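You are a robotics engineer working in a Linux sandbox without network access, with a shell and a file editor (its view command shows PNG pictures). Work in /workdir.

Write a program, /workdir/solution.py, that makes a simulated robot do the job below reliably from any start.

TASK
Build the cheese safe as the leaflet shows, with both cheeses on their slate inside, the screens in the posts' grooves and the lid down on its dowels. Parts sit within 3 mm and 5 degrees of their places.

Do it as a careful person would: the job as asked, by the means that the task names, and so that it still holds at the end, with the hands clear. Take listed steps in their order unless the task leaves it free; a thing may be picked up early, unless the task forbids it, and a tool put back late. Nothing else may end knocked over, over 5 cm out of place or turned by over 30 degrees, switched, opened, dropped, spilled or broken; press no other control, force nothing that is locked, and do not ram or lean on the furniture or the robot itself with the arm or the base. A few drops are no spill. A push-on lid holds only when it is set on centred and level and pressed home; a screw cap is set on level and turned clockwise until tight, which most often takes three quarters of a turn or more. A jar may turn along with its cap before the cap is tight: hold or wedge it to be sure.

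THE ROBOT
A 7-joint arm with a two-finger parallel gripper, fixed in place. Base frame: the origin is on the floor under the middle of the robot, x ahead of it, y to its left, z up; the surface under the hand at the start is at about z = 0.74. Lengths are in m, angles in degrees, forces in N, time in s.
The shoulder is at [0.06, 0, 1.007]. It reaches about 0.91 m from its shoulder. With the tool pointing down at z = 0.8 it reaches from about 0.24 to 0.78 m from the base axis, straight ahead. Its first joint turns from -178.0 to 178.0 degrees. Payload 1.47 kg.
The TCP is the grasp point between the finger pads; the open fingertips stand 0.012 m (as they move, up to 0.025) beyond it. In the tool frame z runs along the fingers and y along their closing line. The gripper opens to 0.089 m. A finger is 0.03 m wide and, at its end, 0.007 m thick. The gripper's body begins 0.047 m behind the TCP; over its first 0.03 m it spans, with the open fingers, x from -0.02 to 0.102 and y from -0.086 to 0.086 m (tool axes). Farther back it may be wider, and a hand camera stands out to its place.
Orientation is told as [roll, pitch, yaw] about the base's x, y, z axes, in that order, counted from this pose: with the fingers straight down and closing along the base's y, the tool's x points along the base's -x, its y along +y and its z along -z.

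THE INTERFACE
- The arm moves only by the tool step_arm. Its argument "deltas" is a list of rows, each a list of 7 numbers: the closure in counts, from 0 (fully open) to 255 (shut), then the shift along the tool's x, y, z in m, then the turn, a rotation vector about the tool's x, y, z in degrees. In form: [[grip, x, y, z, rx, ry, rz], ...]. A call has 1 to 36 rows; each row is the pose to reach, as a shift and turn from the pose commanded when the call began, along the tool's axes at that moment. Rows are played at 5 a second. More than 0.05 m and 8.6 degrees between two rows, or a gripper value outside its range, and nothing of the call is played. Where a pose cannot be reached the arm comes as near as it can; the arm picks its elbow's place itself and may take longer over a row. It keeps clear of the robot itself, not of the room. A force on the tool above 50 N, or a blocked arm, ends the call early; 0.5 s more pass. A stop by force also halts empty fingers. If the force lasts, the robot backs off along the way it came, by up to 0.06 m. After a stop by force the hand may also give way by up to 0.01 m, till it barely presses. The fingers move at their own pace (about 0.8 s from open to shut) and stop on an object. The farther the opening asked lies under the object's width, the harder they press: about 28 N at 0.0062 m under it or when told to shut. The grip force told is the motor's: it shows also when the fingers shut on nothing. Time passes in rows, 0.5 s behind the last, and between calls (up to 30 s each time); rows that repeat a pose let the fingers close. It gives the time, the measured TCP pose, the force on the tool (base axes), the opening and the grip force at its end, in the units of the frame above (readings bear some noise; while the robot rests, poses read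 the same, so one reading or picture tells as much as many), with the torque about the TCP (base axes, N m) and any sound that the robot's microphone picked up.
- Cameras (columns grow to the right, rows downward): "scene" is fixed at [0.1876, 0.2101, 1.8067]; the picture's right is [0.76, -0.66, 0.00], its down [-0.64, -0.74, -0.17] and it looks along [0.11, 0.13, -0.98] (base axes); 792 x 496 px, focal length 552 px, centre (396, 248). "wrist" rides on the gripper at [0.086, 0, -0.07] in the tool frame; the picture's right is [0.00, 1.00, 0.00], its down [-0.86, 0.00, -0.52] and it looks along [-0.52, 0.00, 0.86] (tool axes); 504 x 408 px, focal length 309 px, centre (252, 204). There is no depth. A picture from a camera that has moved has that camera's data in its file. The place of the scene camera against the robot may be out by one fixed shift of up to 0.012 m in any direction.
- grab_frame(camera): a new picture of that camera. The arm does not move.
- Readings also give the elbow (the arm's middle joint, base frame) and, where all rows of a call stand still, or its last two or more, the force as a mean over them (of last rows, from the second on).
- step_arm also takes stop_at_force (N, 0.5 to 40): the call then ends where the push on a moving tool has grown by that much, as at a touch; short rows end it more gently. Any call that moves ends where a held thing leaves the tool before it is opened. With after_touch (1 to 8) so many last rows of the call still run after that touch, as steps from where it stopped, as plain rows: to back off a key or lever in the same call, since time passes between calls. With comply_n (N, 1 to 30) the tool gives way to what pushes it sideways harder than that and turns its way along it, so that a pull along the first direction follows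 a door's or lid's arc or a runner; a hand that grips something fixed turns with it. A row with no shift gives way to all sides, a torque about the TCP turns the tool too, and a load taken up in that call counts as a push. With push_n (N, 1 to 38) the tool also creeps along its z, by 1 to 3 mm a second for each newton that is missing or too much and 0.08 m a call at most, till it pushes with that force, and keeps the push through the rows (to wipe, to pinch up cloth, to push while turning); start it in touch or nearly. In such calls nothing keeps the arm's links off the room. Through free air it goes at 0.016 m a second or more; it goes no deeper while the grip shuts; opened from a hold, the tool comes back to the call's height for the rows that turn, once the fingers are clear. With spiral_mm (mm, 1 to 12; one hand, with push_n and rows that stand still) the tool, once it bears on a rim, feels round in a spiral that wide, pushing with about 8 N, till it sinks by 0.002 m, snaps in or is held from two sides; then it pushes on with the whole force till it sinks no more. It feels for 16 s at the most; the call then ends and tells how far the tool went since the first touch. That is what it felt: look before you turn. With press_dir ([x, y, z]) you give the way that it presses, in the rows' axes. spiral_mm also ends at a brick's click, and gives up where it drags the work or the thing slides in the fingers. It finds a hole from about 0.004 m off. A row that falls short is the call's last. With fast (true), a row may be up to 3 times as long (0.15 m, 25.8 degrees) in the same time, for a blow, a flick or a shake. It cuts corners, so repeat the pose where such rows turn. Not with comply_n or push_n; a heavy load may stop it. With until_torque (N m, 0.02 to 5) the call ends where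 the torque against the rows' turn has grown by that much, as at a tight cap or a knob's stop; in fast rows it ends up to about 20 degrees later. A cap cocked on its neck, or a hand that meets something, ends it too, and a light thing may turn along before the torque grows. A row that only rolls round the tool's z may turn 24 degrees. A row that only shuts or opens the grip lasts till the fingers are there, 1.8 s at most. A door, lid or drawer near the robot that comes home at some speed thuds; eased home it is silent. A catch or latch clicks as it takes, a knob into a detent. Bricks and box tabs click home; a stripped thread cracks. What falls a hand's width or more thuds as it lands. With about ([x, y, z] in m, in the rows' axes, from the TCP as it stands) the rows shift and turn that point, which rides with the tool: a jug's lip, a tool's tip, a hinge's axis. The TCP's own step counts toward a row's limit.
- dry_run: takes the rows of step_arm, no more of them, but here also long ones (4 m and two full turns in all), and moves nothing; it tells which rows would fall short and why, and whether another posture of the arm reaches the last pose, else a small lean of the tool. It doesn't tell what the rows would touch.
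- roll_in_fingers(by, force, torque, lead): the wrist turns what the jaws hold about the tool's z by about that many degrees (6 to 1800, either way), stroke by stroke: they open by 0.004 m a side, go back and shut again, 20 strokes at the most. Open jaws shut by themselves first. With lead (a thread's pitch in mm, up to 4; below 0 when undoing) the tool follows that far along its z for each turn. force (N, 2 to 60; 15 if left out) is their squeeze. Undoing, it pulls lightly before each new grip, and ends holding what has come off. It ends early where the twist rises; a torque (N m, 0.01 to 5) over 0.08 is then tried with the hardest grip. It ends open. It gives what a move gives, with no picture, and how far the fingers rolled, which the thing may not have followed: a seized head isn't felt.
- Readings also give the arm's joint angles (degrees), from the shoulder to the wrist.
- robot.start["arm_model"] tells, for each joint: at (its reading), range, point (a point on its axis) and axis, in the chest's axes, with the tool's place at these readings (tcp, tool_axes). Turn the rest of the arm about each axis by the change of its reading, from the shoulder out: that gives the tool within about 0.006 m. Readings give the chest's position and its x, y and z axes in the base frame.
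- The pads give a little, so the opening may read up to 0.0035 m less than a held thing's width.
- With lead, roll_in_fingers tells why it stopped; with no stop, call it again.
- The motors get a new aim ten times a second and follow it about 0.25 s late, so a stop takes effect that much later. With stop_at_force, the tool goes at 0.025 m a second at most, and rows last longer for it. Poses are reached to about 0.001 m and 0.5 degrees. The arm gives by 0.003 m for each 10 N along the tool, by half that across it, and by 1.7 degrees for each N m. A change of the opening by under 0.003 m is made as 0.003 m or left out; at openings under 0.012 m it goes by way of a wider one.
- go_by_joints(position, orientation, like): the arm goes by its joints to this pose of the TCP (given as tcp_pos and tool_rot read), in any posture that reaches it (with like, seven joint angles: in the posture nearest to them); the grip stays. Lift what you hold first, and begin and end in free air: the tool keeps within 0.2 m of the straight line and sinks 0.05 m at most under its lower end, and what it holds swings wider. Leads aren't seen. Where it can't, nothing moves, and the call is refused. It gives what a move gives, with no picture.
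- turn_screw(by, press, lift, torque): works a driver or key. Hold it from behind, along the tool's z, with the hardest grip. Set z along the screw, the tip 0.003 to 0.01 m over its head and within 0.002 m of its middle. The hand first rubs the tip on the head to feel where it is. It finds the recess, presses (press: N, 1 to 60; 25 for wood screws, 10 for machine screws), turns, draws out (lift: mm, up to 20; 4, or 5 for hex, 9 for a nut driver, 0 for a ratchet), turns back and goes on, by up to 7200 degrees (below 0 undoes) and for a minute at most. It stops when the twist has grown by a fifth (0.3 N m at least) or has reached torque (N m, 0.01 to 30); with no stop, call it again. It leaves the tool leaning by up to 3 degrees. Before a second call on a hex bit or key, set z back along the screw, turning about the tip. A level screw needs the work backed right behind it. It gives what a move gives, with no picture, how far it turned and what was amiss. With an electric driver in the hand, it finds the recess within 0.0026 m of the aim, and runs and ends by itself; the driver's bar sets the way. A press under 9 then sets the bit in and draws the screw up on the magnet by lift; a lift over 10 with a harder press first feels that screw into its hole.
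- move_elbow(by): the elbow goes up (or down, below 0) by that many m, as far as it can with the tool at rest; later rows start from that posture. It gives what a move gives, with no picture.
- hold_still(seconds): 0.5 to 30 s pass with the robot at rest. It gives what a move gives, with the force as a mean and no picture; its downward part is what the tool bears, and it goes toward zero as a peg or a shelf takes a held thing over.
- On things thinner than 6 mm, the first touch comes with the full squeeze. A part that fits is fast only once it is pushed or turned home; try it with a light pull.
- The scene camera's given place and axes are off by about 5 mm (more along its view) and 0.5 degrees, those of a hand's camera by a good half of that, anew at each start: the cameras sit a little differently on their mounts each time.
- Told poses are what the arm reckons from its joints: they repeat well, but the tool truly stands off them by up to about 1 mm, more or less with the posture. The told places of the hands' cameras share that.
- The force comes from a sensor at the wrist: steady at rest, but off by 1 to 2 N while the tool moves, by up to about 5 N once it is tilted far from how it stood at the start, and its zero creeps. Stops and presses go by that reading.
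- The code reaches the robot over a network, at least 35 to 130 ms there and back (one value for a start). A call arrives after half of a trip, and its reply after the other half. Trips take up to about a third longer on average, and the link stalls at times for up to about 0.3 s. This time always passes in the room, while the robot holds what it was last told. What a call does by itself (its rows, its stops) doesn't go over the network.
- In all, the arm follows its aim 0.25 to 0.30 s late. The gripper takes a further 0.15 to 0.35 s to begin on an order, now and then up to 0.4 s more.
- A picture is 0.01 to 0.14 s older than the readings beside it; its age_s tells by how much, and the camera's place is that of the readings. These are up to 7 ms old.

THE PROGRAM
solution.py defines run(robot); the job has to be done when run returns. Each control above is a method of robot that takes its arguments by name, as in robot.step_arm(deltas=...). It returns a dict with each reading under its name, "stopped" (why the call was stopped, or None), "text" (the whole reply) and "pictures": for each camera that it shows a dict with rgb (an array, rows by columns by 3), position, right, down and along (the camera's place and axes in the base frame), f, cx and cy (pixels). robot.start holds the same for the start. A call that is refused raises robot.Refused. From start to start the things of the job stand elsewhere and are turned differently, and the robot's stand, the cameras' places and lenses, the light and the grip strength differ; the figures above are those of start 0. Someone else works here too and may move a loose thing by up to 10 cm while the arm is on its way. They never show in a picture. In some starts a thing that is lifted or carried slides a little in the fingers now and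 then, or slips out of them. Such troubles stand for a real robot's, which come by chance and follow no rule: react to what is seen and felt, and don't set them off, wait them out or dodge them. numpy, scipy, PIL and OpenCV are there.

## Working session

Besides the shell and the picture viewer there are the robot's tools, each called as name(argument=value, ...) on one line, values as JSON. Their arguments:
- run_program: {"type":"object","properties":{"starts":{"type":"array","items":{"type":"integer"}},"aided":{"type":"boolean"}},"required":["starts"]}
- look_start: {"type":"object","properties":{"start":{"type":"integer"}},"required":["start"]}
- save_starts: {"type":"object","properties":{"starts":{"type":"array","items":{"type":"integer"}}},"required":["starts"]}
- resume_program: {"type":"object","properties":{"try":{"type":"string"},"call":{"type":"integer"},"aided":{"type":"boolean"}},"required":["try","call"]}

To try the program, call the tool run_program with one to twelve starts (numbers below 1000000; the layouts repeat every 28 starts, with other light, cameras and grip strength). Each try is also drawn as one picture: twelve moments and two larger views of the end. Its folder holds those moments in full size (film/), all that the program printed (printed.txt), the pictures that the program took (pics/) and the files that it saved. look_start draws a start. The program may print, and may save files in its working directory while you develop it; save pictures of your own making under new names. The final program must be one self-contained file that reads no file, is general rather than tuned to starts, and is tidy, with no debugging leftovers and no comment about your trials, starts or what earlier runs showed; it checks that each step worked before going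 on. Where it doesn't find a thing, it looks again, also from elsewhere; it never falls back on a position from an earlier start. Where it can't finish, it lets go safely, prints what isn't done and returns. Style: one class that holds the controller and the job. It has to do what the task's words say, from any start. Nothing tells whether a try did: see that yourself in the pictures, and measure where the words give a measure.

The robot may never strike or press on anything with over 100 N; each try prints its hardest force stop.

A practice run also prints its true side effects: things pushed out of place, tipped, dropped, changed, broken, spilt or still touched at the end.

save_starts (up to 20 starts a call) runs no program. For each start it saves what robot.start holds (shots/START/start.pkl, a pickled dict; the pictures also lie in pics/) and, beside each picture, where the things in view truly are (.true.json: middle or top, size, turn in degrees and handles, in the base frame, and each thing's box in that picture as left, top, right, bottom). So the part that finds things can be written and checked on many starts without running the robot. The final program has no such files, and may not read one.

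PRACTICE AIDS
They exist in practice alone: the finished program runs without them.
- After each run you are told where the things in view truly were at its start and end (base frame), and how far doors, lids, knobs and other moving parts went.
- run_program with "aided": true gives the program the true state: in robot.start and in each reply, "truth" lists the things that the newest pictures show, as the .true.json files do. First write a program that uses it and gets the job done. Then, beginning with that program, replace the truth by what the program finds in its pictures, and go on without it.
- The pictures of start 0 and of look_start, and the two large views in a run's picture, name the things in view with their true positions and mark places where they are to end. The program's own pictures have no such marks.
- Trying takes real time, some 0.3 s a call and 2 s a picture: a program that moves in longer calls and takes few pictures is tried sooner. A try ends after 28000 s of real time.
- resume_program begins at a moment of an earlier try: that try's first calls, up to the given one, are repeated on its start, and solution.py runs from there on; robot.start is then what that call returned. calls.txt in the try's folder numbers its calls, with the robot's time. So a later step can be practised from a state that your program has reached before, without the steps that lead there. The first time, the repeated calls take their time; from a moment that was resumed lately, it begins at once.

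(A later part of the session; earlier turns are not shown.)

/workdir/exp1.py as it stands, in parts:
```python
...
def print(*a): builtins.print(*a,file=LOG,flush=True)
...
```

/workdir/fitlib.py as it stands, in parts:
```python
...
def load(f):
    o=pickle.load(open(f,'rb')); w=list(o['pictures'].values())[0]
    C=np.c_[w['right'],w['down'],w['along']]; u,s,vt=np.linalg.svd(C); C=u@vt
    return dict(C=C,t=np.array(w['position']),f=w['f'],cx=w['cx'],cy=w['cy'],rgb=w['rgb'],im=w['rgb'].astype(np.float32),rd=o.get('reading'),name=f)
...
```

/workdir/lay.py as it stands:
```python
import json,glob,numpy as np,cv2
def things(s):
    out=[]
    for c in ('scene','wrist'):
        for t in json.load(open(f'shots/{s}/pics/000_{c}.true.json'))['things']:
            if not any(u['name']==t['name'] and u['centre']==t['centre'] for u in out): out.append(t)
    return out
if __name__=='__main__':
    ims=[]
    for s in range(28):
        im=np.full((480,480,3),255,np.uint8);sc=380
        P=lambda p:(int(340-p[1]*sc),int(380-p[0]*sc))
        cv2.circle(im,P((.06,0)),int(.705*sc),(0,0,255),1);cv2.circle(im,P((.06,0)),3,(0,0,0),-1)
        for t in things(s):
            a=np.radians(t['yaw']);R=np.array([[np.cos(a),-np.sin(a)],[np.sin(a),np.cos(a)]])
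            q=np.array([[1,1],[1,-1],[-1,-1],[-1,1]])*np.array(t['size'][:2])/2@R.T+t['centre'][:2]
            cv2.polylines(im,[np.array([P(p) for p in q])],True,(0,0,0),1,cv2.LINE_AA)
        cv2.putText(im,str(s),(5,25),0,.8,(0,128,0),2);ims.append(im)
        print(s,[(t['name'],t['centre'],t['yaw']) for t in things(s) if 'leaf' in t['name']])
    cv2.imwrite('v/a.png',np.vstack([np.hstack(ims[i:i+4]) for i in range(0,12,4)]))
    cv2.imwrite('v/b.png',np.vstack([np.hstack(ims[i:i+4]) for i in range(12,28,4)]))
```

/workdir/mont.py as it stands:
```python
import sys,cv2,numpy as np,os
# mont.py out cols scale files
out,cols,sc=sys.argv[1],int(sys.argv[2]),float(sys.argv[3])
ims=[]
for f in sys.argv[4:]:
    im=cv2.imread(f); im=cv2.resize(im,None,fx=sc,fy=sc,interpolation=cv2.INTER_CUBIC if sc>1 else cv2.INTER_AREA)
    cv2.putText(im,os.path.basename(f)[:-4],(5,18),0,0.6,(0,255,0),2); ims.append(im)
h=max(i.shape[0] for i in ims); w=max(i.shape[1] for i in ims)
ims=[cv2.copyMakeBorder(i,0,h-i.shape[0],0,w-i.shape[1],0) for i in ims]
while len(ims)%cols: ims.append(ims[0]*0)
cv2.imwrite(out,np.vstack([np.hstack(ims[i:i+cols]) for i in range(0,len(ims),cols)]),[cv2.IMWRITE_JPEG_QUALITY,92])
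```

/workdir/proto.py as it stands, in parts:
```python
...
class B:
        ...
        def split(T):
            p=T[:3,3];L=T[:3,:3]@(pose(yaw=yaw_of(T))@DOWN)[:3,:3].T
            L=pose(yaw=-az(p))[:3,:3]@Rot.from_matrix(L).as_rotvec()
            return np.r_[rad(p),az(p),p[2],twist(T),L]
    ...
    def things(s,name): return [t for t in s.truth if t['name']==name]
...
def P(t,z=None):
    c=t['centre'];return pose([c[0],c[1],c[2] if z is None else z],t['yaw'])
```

```bash
cd /workdir; for d in runs/012_*; do echo == $d; grep joints $d/log.txt | head -3; grep -v joints $d/log.txt | cut -c1-200; done
```

```text
== runs/012_start11
joints [42.8, 4.6, 2.3, 89.7, -0.1, 85.5, 0.3] None 3.5 [-0.0002  0.0001 -0.0001]
joints [72.6, 4.8, 2.7, 89.4, -0.4, 85.8, 0.4] None 5.5 [ 0.     -0.0001 -0.0003]
joints [87.0, 10.2, 3.3, 102.2, -0.9, 67.6, -39.4] None 9.4 [0.0006 0.0004 0.0007]
4 short screen dz 0.0198 [([0.178, 0.526, 0.825], 0)] [0.179, 0.526, 0.805]
5 short screen dz 0.0198 [([0.204, 0.557, 0.825], 0)] [0.204, 0.557, 0.805]
12 short screen dz 0.0200 [([0.178, 0.527, 0.825], 0)] [0.179, 0.526, 0.805]
14 long screen dz 0.0192 [([0.228, 0.589, 0.825], 0)] [0.229, 0.588, 0.805]
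15 long screen dz 0.0197 [([0.253, 0.619, 0.825], 0)] [0.254, 0.619, 0.805]
16 grooved post dz 0.0299 [([0.06, 0.526, 0.818], 1)] [0.061, 0.526, 0.818]
20 short screen dz 0.0203 [([0.178, 0.527, 0.825], 0)] [0.179, 0.526, 0.805]
21 short screen dz 0.0197 [([0.205, 0.557, 0.825], 0)] [0.204, 0.557, 0.805]
22 long screen dz 0.0193 [([0.229, 0.589, 0.825], 0)] [0.229, 0.588, 0.805]
23 long screen dz 0.0220 [([0.254, 0.619, 0.825], 0)] [0.254, 0.619, 0.805]
28 short screen dz 0.0209 [([0.176, 0.529, 0.825], 0)] [0.179, 0.526, 0.805]
29 short screen dz 0.0193 [([0.207, 0.555, 0.825], 0)] [0.204, 0.557, 0.805]
31 long screen dz 0.0190 [([0.255, 0.618, 0.824], 0)] [0.254, 0.619, 0.805]
LOST t 591.3 p [0.098, 0.4823, 0.911] [0.1, -0.2, -50.0] F [-0.4, 0.1, 0.8] T [0.01, -0.06, 0.01] open 0.0 22.5 el 1.2927 
33 was grooved post [0.098, 0.482, 0.818] now [([0.041, 0.434, 0.763], -50.0, 102), ([0.089, 0.377, 0.763], -33.0, 102)]
34 long screen dz 0.0198 [([0.255, 0.619, 0.825], 0)] [0.254, 0.619, 0.805]
LOST t 641.1 p [0.1355, 0.4376, 0.9111] [0.0, -0.1, -50.4] F [-0.3, -0.1, 0.5] T [0.02, -0.04, 0.01] open 0.0 18.5 el 1.301 
36 was grooved post [0.135, 0.437, 0.818] now [([0.041, 0.434, 0.763], -50.0, 102), ([0.089, 0.377, 0.763], -33.0, 102)]
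LOST t 668.8 p [0.179, 0.5257, 0.9109] [0.1, -0.2, -39.1] F [-0.3, -0.4, 0.8] T [0.07, -0.04, 0.0] open 0.0 21.4 el 1.2742 
38 was short screen [0.179, 0.526, 0.805] now [([0.142, 0.487, 0.78], -39.0, 79)]
cycles 40
== runs/012_start12
joints [44.9, 4.6, 0.0, 89.7, 0.1, 85.6, 0.0] None 2.7 [-0.0001  0.0005 -0.0002]
joints [71.9, 4.5, 3.4, 89.7, -0.3, 85.5, 0.4] None 4.1 [ 0.0012  0.0002 -0.0002]
joints [92.6, 29.9, 3.0, 74.1, -1.8, 76.2, -49.4] None 7.3 [ 0.001   0.     -0.0001]
4 short screen dz 0.0195 [([0.154, 0.634, 0.825], 0)] [0.154, 0.633, 0.805]
10 grooved post dz 0.0136 [([0.153, 0.516, 0.818], 0)] [0.153, 0.516, 0.818]
11 short screen dz 0.0200 [([0.154, 0.632, 0.825], 0)] [0.154, 0.633, 0.805]
13 long screen dz 0.0203 [([0.217, 0.683, 0.825], 0)] [0.217, 0.682, 0.805]
  ! None t 365.9 [0.2173, 0.6832, 0.9165]  None [ 0.0008  0.001  -0.0055]
LOST t 365.9 p [0.2173, 0.6832, 0.9165] [0.5, 0.4, -52.2] F [0.0, 0.3, 2.2] T [-0.02, 0.0, -0.01] open 0.0059 28.2 el 1.126 
  ! None t 367.0 [0.2169, 0.6815, 0.9759]  None [-0.0006 -0.0007  0.005 ]
20 was long screen [0.217, 0.682, 0.805] now [([0.218, 0.685, 0.91], -52.0, 4)]
22 short screen dz 0.0191 [([0.154, 0.633, 0.824], 0)] [0.154, 0.633, 0.805]
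23 short screen dz 0.0256 [([0.184, 0.657, 0.831], 1)] [0.186, 0.657, 0.805]
28 short screen dz 0.0198 [([0.154, 0.633, 0.825], 0)] [0.154, 0.633, 0.805]
LOST t 520.8 p [0.1861, 0.6569, 0.9103] [0.0, 0.1, -51.9] F [-0.5, 0.1, -0.1] T [-0.02, -0.08, 0.0] open 0.0 22.8 el 1.1801 
29 was short screen [0.186, 0.657, 0.805] now [([0.19, 0.66, 0.801], -52.0, 54), ([0.213, 0.679, 0.809], -53.0, 47)]
LOST t 601.3 p [0.1533, 0.6333, 0.9109] [0.1, -0.2, -52.1] F [-0.4, 0.0, -0.2] T [-0.01, -0.06, -0.01] open 0.0 22.2 el 1.21 
34 was short screen [0.154, 0.633, 0.805] now [([0.19, 0.66, 0.801], -52.0, 54), ([0.212, 0.679, 0.809], -53.0, 47)]
  ! stopped in row 5: the held thing left the tool; the commanded pose is now the measured one t 648.5 [0.0575, 0.5819, 0.9285]  None [-0.0002 -0.0012  0.0225]
LOST t 648.5 p [0.0575, 0.5819, 0.9285] [0.3, 0.1, -35.0] F [-0.7, 0.1, -0.2] T [-0.01, -0.11, 0.01] open 0.0 22.7 el 1.2559 
37 was grooved post [0.058, 0.583, 0.818] now [([0.057, 0.583, 0.818], -29.0, 0), ([0.14, 0.526, 0.811], -35.0, 41), ([0.175, 0.5, 0.817], -35.0, 27)]
LOST t 660.4 p [0.106, 0.5494, 0.9114] [-0.1, 0.0, -34.9] F [-0.2, 0.1, -0.2] T [0.0, -0.04, 0.01] open 0.0 21.1 el 1.2691 
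38 was grooved post [0.106, 0.549, 0.818] now [([0.144, 0.517, 0.789], 0.0, 75), ([0.225, 0.491, 0.763], 145.0, 101)]
cycles 40
== runs/012_start13
joints [45.2, 4.9, -0.3, 89.2, 0.3, 86.0, -0.3] None 2.8 [ 0.0002 -0.0004 -0.0004]
joints [73.3, 4.7, 1.9, 89.4, -0.1, 85.8, 0.2] None 4.2 [ 0.0006 -0.0003 -0.0009]
joints [81.9, 18.9, 4.0, 90.3, -1.4, 70.7, -40.9] None 7.4 [ 0.0002  0.0001 -0.0001]
2 grooved post dz 0.0168 [([0.177, 0.475, 0.818], 0)] [0.177, 0.475, 0.818]
5 short screen dz 0.0200 [([0.276, 0.591, 0.825], 0)] [0.276, 0.59, 0.805]
7 long screen dz 0.0197 [([0.343, 0.637, 0.825], 0)] [0.342, 0.636, 0.805]
13 short screen dz 0.0205 [([0.275, 0.591, 0.825], 0)] [0.276, 0.59, 0.805]
14 long screen dz 0.0196 [([0.308, 0.614, 0.825], 0)] [0.309, 0.613, 0.805]
18 grooved post dz 0.0138 [([0.177, 0.475, 0.818], 0)] [0.177, 0.475, 0.818]
20 short screen dz 0.0197 [([0.244, 0.567, 0.825], 0)] [0.244, 0.567, 0.805]
21 short screen dz 0.0045 [([0.276, 0.592, 0.805], 0)] [0.276, 0.59, 0.805]
27 grooved post dz 0.0140 [([0.212, 0.428, 0.818], 0)] [0.212, 0.428, 0.818]
28 short screen dz 0.0200 [([0.244, 0.568, 0.825], 0)] [0.244, 0.567, 0.805]
29 short screen dz 0.0205 [([0.275, 0.592, 0.825], 0)] [0.276, 0.59, 0.805]
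  ! None t 551.9 [0.3096, 0.6141, 0.9155]  None [ 0.0006  0.0011 -0.0045]
LOST t 551.9 p [0.3096, 0.6141, 0.9155] [0.4, 0.4, -55.1] F [0.2, -0.1, 1.6] T [0.02, 0.01, -0.02] open 0.0056 26.7 el 1.19 
  ! None t 553.0 [0.3089, 0.6116, 0.9757]  None [-0.0011 -0.0009  0.0053]
30 was long screen [0.309, 0.613, 0.805] now [([0.308, 0.612, 0.929], -55.0, 1)]
32 short screen dz 0.0201 [([0.243, 0.568, 0.825], 0)] [0.244, 0.567, 0.805]
33 short screen dz 0.0194 [([0.277, 0.59, 0.825], 0)] [0.276, 0.59, 0.805]
34 long screen dz 0.0364 [([0.342, 0.636, 0.825], 0)] [0.342, 0.636, 0.805]
35 grooved post dz 0.0033 [([0.108, 0.569, 0.818], 0)] [0.108, 0.568, 0.818]
cycles 40
== runs/012_start6
joints [46.3, 4.6, -1.3, 89.6, 0.0, 85.7, -0.1] None 3.5 [ 0.0006  0.0003 -0.0002]
joints [73.2, 4.9, 2.0, 89.3, -0.1, 86.0, 0.4] None 5.1 [ 0.001  -0.0002  0.0001]
joints [74.0, 14.1, 11.5, 97.3, -3.1, 69.0, -48.0] None 8.5 [ 0.     -0.0002 -0.0001]
5 short screen dz 0.0200 [([0.282, 0.566, 0.825], 0)] [0.283, 0.564, 0.805]
6 long screen dz 0.0198 [([0.312, 0.591, 0.825], 0)] [0.313, 0.59, 0.805]
7 long screen dz 0.0194 [([0.343, 0.618, 0.825], 0)] [0.343, 0.616, 0.805]
12 short screen dz 0.0198 [([0.253, 0.538, 0.825], 0)] [0.252, 0.538, 0.805]
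13 short screen dz 0.0197 [([0.282, 0.566, 0.825], 0)] [0.283, 0.564, 0.805]
14 long screen dz 0.0197 [([0.313, 0.591, 0.825], 0)] [0.313, 0.59, 0.805]
20 short screen dz 0.0202 [([0.253, 0.537, 0.825], 0)] [0.252, 0.538, 0.805]
21 short screen dz 0.0194 [([0.283, 0.565, 0.825], 0)] [0.283, 0.564, 0.805]
22 long screen dz 0.0194 [([0.313, 0.59, 0.825], 0)] [0.313, 0.59, 0.805]
29 short screen dz 0.0196 [([0.283, 0.565, 0.825], 0)] [0.283, 0.564, 0.805]
30 long screen dz 0.0193 [([0.314, 0.59, 0.825], 0)] [0.313, 0.59, 0.805]
31 long screen dz 0.0201 [([0.342, 0.619, 0.825], 0)] [0.343, 0.616, 0.805]
36 short screen dz 0.0200 [([0.253, 0.538, 0.825], 0)] [0.252, 0.538, 0.805]
37 short screen dz 0.0197 [([0.283, 0.565, 0.825], 0)] [0.283, 0.564, 0.805]
cycles 40
== runs/012_start7
joints [54.6, 4.7, -10.2, 89.7, 0.9, 85.5, -0.6] None 3.4 [-0.     -0.0001  0.0005]
joints [68.7, 4.9, 6.9, 89.3, -0.6, 85.8, 0.4] None 4.6 [ 0.0012 -0.0007  0.0001]
joints [94.6, 29.9, 2.7, 74.0, -1.7, 76.4, -36.7] None 7.4 [-0.0004  0.0004  0.0001]
4 short screen dz 0.0202 [([0.11, 0.678, 0.825], 0)] [0.109, 0.677, 0.805]
9 short screen dz 0.0197 [([0.109, 0.678, 0.825], 0)] [0.109, 0.677, 0.805]
14 short screen dz 0.0199 [([0.108, 0.678, 0.825], 0)] [0.109, 0.677, 0.805]
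19 short screen dz 0.0191 [([0.109, 0.678, 0.825], 0)] [0.109, 0.677, 0.805]
21 grooved post dz 0.0297 [([0.032, 0.571, 0.829], 5)] [0.03, 0.572, 0.818]
LOST t 396.8 p [0.0708, 0.5305, 0.9116] [-0.3, -0.1, -46.0] F [-0.2, 0.4, -0.1] T [-0.04, -0.03, 0.0] open 0.0 19.9 el 1.2769 
22 was grooved post [0.07, 0.53, 0.818] now [([0.071, 0.53, 0.792], -46.0, 69), ([0.118, 0.482, 0.792], -46.0, 69), ([0.166, 0.429, 0.762], 134.0, 101)]
  ! None t 408.2 [0.1092, 0.6787, 0.9153]  None [ 0.0012  0.0012 -0.0043]
LOST t 408.2 p [0.1092, 0.6787, 0.9153] [0.4, 0.4, -51.0] F [-0.1, 0.2, 1.4] T [0.0, 0.0, 0.01] open 0.0056 26.8 el 1.1671 
  ! None t 409.2 [0.1087, 0.676, 0.9762]  None [-0.0006 -0.0009  0.0048]
23 was short screen [0.109, 0.677, 0.805] now [([0.109, 0.676, 0.93], -51.0, 1)]
LOST t 438.7 p [0.0301, 0.572, 0.9106] [-0.1, -0.1, -45.9] F [0.2, -0.3, -0.4] T [0.04, 0.03, 0.0] open 0.0 22.7 el 1.2572 
25 was grooved post [0.03, 0.572, 0.818] now [([0.071, 0.53, 0.792], -46.0, 69), ([0.118, 0.482, 0.792], -46.0, 69), ([0.166, 0.429, 0.762], 134.0, 101)]
LOST t 468.2 p [0.1103, 0.4882, 0.9108] [-0.1, -0.1, -46.1] F [0.1, 0.3, -0.4] T [-0.01, 0.02, 0.01] open 0.0 23.0 el 1.291 
27 was grooved post [0.11, 0.488, 0.818] now [([0.071, 0.53, 0.792], -46.0, 69), ([0.118, 0.482, 0.792], -46.0, 69), ([0.166, 0.429, 0.762], 134.0, 101)]
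  ! stopped in row 6: the held thing left the tool; the commanded pose is now the measured one t 533.3 [-0.0098, 0.6141, 0.9449]  None [-0.0001  0.0002  0.0061]
LOST t 533.3 p [-0.0098, 0.6141, 0.9449] [0.1, 0.1, -46.0] F [-0.1, -0.4, -0.3] T [0.06, -0.01, 0.01] open 0.0 23.0 el 1.2333 
31 was grooved post [-0.01, 0.614, 0.818] now [([-0.114, 0.591, 0.012], -26.0, 90), ([0.071, 0.531, 0.792], -46.0, 69), ([0.117, 0.482, 0.792], -46.0, 69), ([0.166, 0.429, 0.762], 134.0, 101)]
cycles 33
== runs/012_start9
joints [44.0, 4.7, 1.1, 89.5, -0.2, 85.8, 0.2] None 3.5 [ 0.0001  0.0002 -0.0001]
joints [71.0, 4.5, 4.3, 89.7, -0.4, 85.6, 0.3] None 4.8 [ 0.0005  0.0003 -0.0005]
joints [91.6, 31.6, 2.5, 71.4, -1.5, 77.2, -43.8] None 7.9 [0.0001 0.0003 0.0001]
4 short screen dz 0.0197 [([0.217, 0.628, 0.825], 0)] [0.216, 0.627, 0.805]
5 short screen dz 0.0205 [([0.244, 0.658, 0.825], 0)] [0.243, 0.657, 0.805]
LOST t 191.4 p [0.2158, 0.6276, 0.9112] [0.1, -0.1, -43.1] F [-0.4, 0.1, 0.6] T [-0.02, -0.07, -0.01] open 0.0 21.5 el 1.205 
10 was short screen [0.216, 0.627, 0.805] now [([0.176, 0.585, 0.768], -43.0, 95), ([0.204, 0.616, 0.777], -43.0, 95)]
LOST t 257.2 p [0.2439, 0.6573, 0.9129] [0.0, 0.1, -43.1] F [-0.2, 0.3, 0.2] T [-0.05, -0.03, 0.0] open 0.0 21.3 el 1.1608 
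14 was short screen [0.243, 0.657, 0.805] now [([0.176, 0.585, 0.768], -43.0, 95), ([0.204, 0.616, 0.777], -43.0, 95)]
cycles 40
```

```bash
cd /workdir; cat > col.py <<'E'
import pickle,numpy as np,cv2,json
from lay import things
from proto import *
S={}
ch=set()
for s in range(40):
    o=pickle.load(open(f'shots/{s}/start.pkl','rb'));ch.add((round(o['chest position'][2],3),tuple(o['arm_model']['point'][0])))
    T={t['name']:t for t in things(s)}
    pts={'wood':('cheese safe base',[(x,y,.76) for x in(-.05,0,.05) for y in(-.04,0,.04)]),
     'green':('cheese safe lid',[(x,y,.755) for x in(-.055,.055) for y in(-.03,0,.03)]),
     'slate':('cheese slate',[(x,y,.746) for x in(-.05,.05) for y in(-.03,0,.03)]),
     'white':('round cheese',[(x,y,.771) for x in(-.005,.005) for y in(-.005,.005)]),
     'orange':('square cheese',[(x,y,.766) for x in(-.005,.005) for y in(-.005,.005)])}
    for cam,w in o['pictures'].items():
        C=np.c_[w['right'],w['down'],w['along']];rgb=w['rgb']
        hsv=cv2.cvtColor(rgb,cv2.COLOR_RGB2HSV);m=(hsv[...,0]>20)&(hsv[...,0]<34)&(hsv[...,1]>110)&(hsv[...,2]>90)
        if m.mean()<.03: continue
        tab=np.median(rgb[m],0);S.setdefault('table',[]).append(np.r_[tab,tab])
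        vis={t['name'] for t in json.load(open(f'shots/{s}/pics/000_{cam}.true.json'))['things']}
        for k,(n,p) in pts.items():
            if n not in vis: continue
            Q=(np.c_[p,np.ones(len(p))]@P(T[n],0).T)[:,:3];q=(Q-w['position'])@C;uv=(q[:,:2]/q[:,2:]*w['f']+[w['cx'],w['cy']]).astype(int)
            if (uv<0).any() or (uv>=rgb.shape[1::-1]).any(): continue
            S.setdefault(k,[]).append(np.r_[np.median(rgb[uv[:,1],uv[:,0]],0),tab])
print(ch)
for k,v in S.items():
    v=np.array(v);h=cv2.cvtColor(v[None,:,:3].astype(np.float32)/255,cv2.COLOR_RGB2HSV)[0];q=[0,5,15,50,85,95,100]
    print(k,len(v),'H',np.percentile(h[:,0],q).round(0),'S',np.percentile(h[:,1],q).round(2),'V/Vt',np.percentile(h[:,2]*255/v[:,3:].max(1),q).round(2))
print(np.percentile(np.array(S['table'])[:,:3],[0,5,50,95,100],0))
E
python col.py; python mont.py v/a.jpg 6 0.62 runs/011_start{1,2,3,4,7,8,10,12}/S{15,45,80}.png
```

```text
{(1.007, (0.06, 0.0, 0.0))}
table 80 H [42. 43. 44. 47. 49. 51. 58.] S [0.55 0.57 0.59 0.62 0.66 0.69 0.72] V/Vt [1. 1. 1. 1. 1. 1. 1.]
wood 69 H [ 13.  29.  31.  34.  36.  38. 300.] S [0.03 0.27 0.36 0.42 0.5  0.53 0.59] V/Vt [0.72 0.83 0.94 1.   1.05 1.13 1.28]
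green 73 H [ 15.  58.  83. 118. 142. 151. 187.] S [0.05 0.08 0.12 0.15 0.19 0.21 0.25] V/Vt [0.29 0.59 0.68 0.81 0.9  1.02 1.14]
slate 75 H [  0.   9.  27. 206. 254. 308. 343.] S [0.   0.02 0.02 0.07 0.13 0.18 0.24] V/Vt [0.23 0.3  0.34 0.42 0.55 0.88 1.26]
white 72 H [  0.  12.  31.  40.  60.  93. 336.] S [0.   0.03 0.05 0.1  0.16 0.2  0.33] V/Vt [0.18 0.24 1.   1.14 1.25 1.38 1.47]
orange 72 H [  0.  24.  26.  29.  33.  76. 270.] S [0.01 0.04 0.15 0.64 0.69 0.72 0.75] V/Vt [0.12 0.19 0.69 1.07 1.16 1.32 1.47]
[[128.   101.    36.  ]
 [150.85 127.85  47.  ]
 [183.   157.5   69.  ]
 [210.2  181.2   83.05]
 [255.   250.   115.  ]]
```

View /workdir/v/a.jpg

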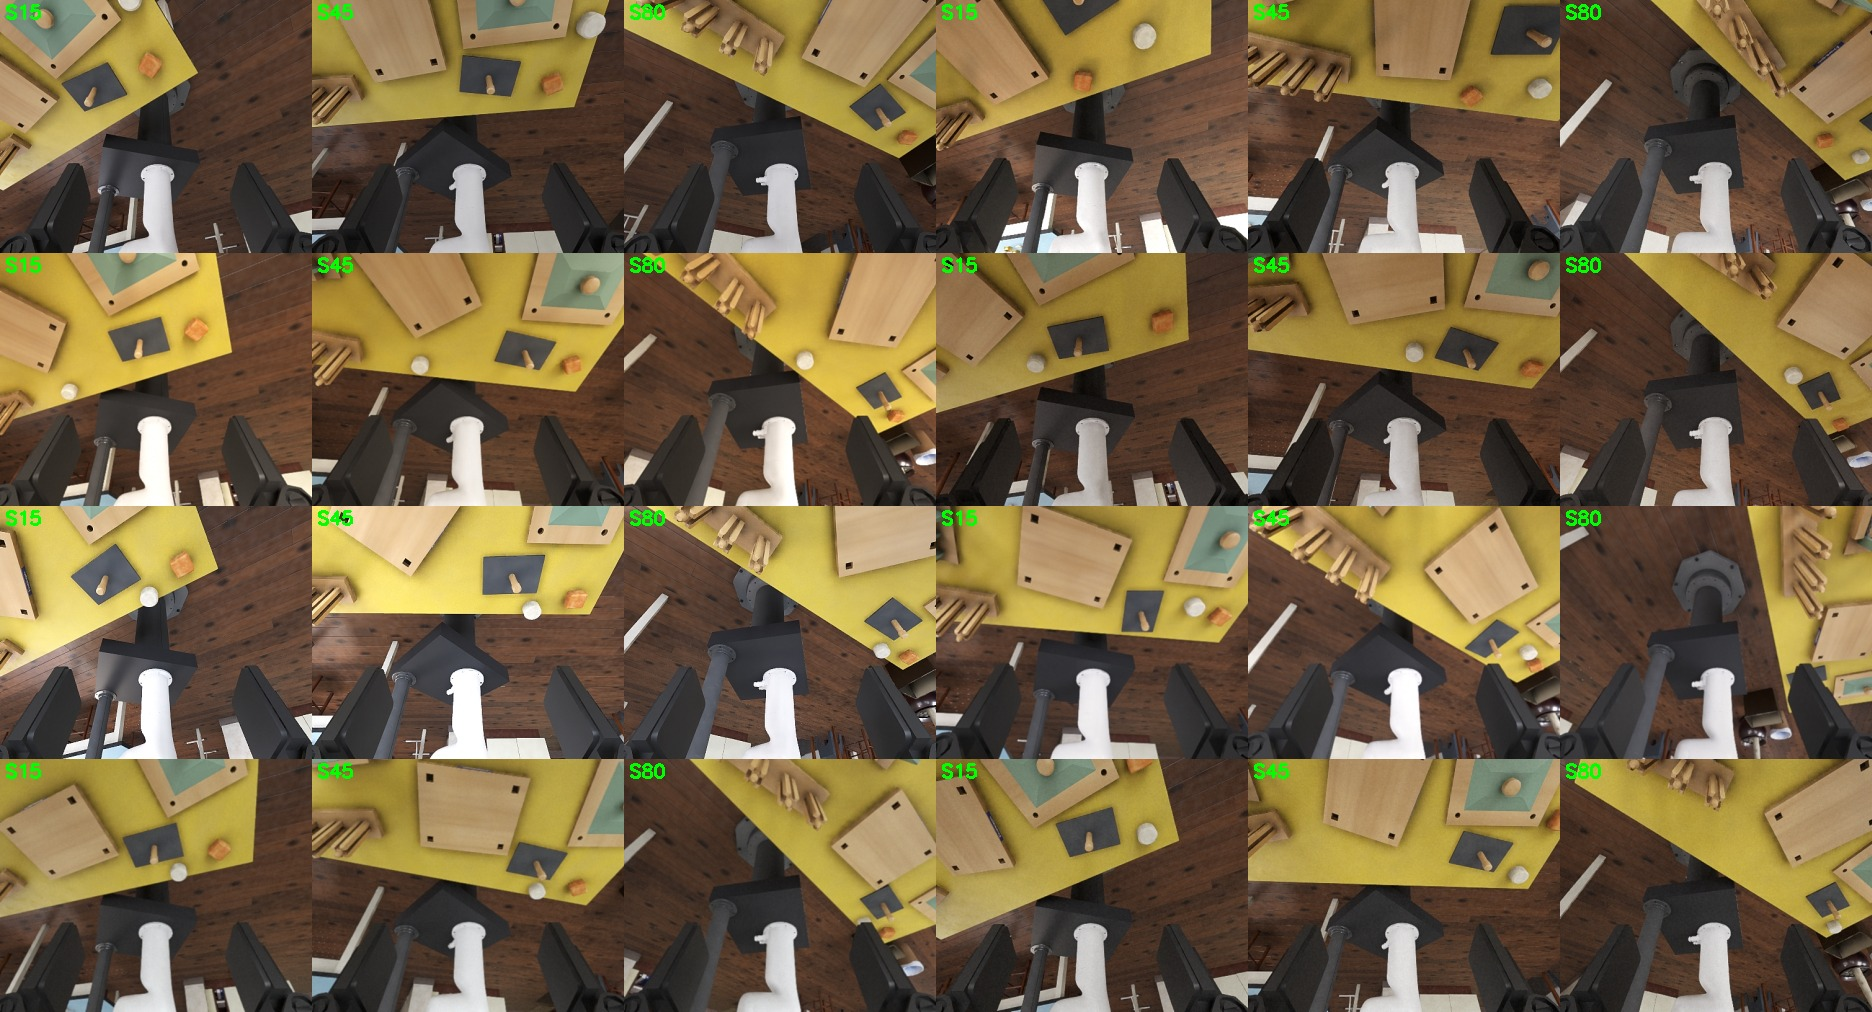

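```bash
cd /workdir; cat > crop.py <<'E'
import sys,cv2,numpy as np
out=sys.argv[1];H=int(sys.argv[2]);ims=[]
for a in sys.argv[3:]:
    f,x0,y0,x1,y1=a.split(',');im=cv2.imread(f)[int(y0):int(y1),int(x0):int(x1)];s=H/im.shape[0];ims.append(cv2.resize(im,(int(im.shape[1]*s),H),interpolation=cv2.INTER_CUBIC))
cv2.imwrite(out,np.hstack(ims),[cv2.IMWRITE_JPEG_QUALITY,92])
E
R=runs/011_start3; python crop.py v/a.jpg 700 $R/07d.png,180,30,400,260 $R/00b.png,190,150,310,408 $R/07b.png,220,20,440,240 $R/04b.png,170,200,340,408; python crop.py v/b.jpg 500 $R/07a.png,340,20,504,200 $R/06a.png,170,130,340,300 $R/05a.png,170,130,340,300 $R/11a.png,180,160,320,300
```

```text
(no output)
```

View /workdir/v/a.jpg

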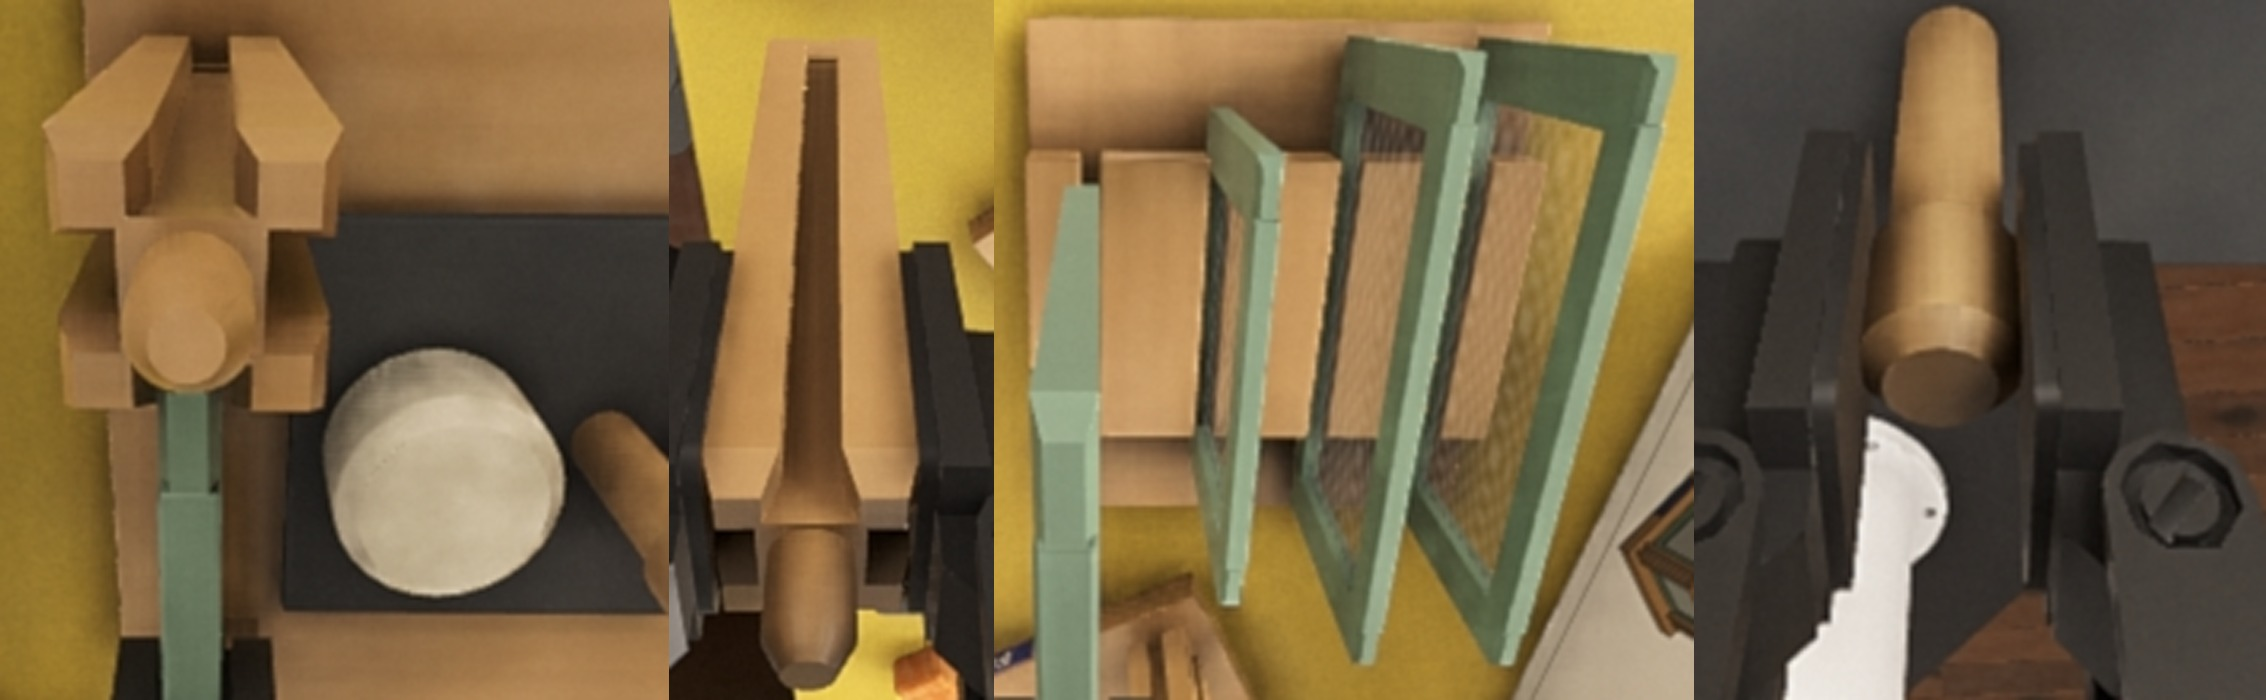

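View /workdir/v/b.jpg

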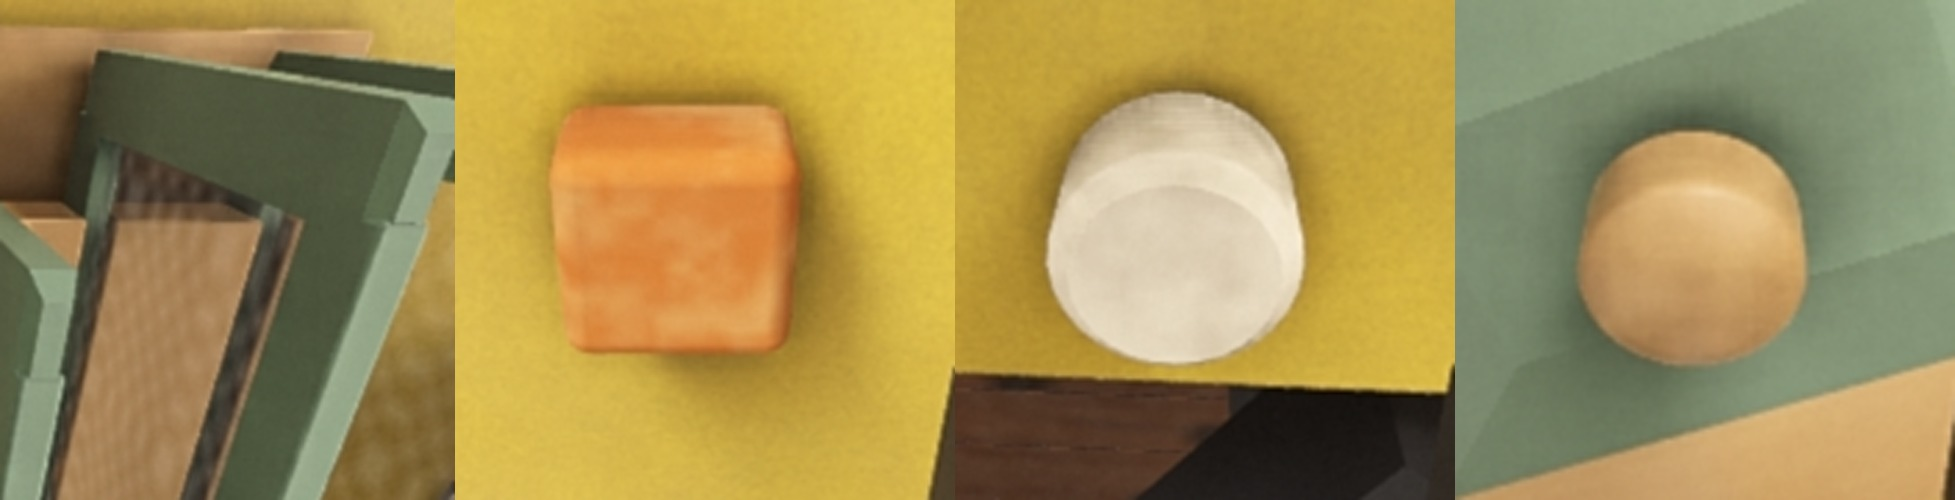

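```bash
cd /workdir; cat m7.py | head -40; grep -n "0.038" m*.py | head; python - <<'E'
import pickle
o=pickle.load(open('/workdir/runs/011_start3/00b.pkl','rb'))
print({k:v for k,v in o['pictures']['wrist'].items() if k!='rgb'}); print(o.keys()); print(o['reading']['tcp_pos'],o['reading']['tool_rot'])
E
```

```text
from fitlib import *
cal=np.load('cal11.npy')
L=lambda *a:[load('runs/005_start11/%s.pkl'%p) for p in a]
V=L('S0','S1','P1','P2','P4')
# screens: top faces
def model(x):
    PT=[]
    for k,(y,h) in enumerate(zip((-.06,-.02,.02,.06),(.058,.058,.078,.078))):
        y=y+x[5+k]
        for s in(-1,1):
            PT.append(poly([(-h+.018,y+s*x[4],x[3]),(h-.018,y+s*x[4],x[3])],20,False))
    return place(x,PT)
x,_,_=fit(V,lambda z:model(np.r_[.2164,z[0],z[1],z[2],z[3],0,z[4:]]),[.5724,-39,.862,.003,0,0,0],cal,[],radii=(3,2,2,1.5));print(x)
x=np.r_[.2164,x[:4],0,x[4:]]
def ortho(v,z,x,half=.1,res=.0002):
    g=np.arange(-half,half,res);X,Y=np.meshgrid(g,-g);P=place(x,[(np.c_[X.ravel(),Y.ravel(),0*X.ravel()+z],np.zeros((X.size,3)))])[0]
    uv=proj(v,P,cal).astype(np.float32).reshape(len(g),len(g),2)
    im=cv2.remap(v['rgb'][:,:,::-1].copy(),uv,None,cv2.INTER_CUBIC)
    for t in range(0,len(g),50):
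        cv2.line(im,(t,0),(t,12 if t%250 else 30),(255,255,255));cv2.line(im,(0,t),(12 if t%250 else 30,t),(255,255,255))
    return im
cv2.imwrite('v/a.jpg',np.vstack([np.hstack([ortho(V[1],.7675,x),ortho(V[4],.7675,x)]),np.hstack([ortho(V[1],.8615,x),ortho(V[0],.8615,x)])]))
# posts
V=L('P1','P2','P3','P4')
def pm(x):
    PT=[]
    for k in range(4):
        cx=(k-1.5)*x[3]
        a=np.arange(12)*np.pi/6
        PT.append((np.c_[cx+x[5]*np.cos(a),x[5]*np.sin(a),0*a+x[4]],np.c_[-np.sin(a),np.cos(a),0*a]))
    return place(x,PT)
y,_,_=fit(V,pm,[.1168,.4595,-50,.058,.887,.0028],cal,[],radii=(2,1.5,1.5));print('posts',y)
{'position': array([0.0466, 0.5364, 1.0903]), 'right': array([0.8389, 0.5443, 0.0023]), 'down': array([ 0.4647, -0.7184,  0.5175]), 'along': array([ 0.2834, -0.433 , -0.8557]), 'f': 309.1, 'cx': 252.0, 'cy': 204.0, 'age_s': 0.024}
dict_keys(['stopped', 'text', 'taken', 'truth', 'pictures', 'reading'])
[0.0943, 0.4639, 1.0201] [0.1, 0.0, -57.1]
```

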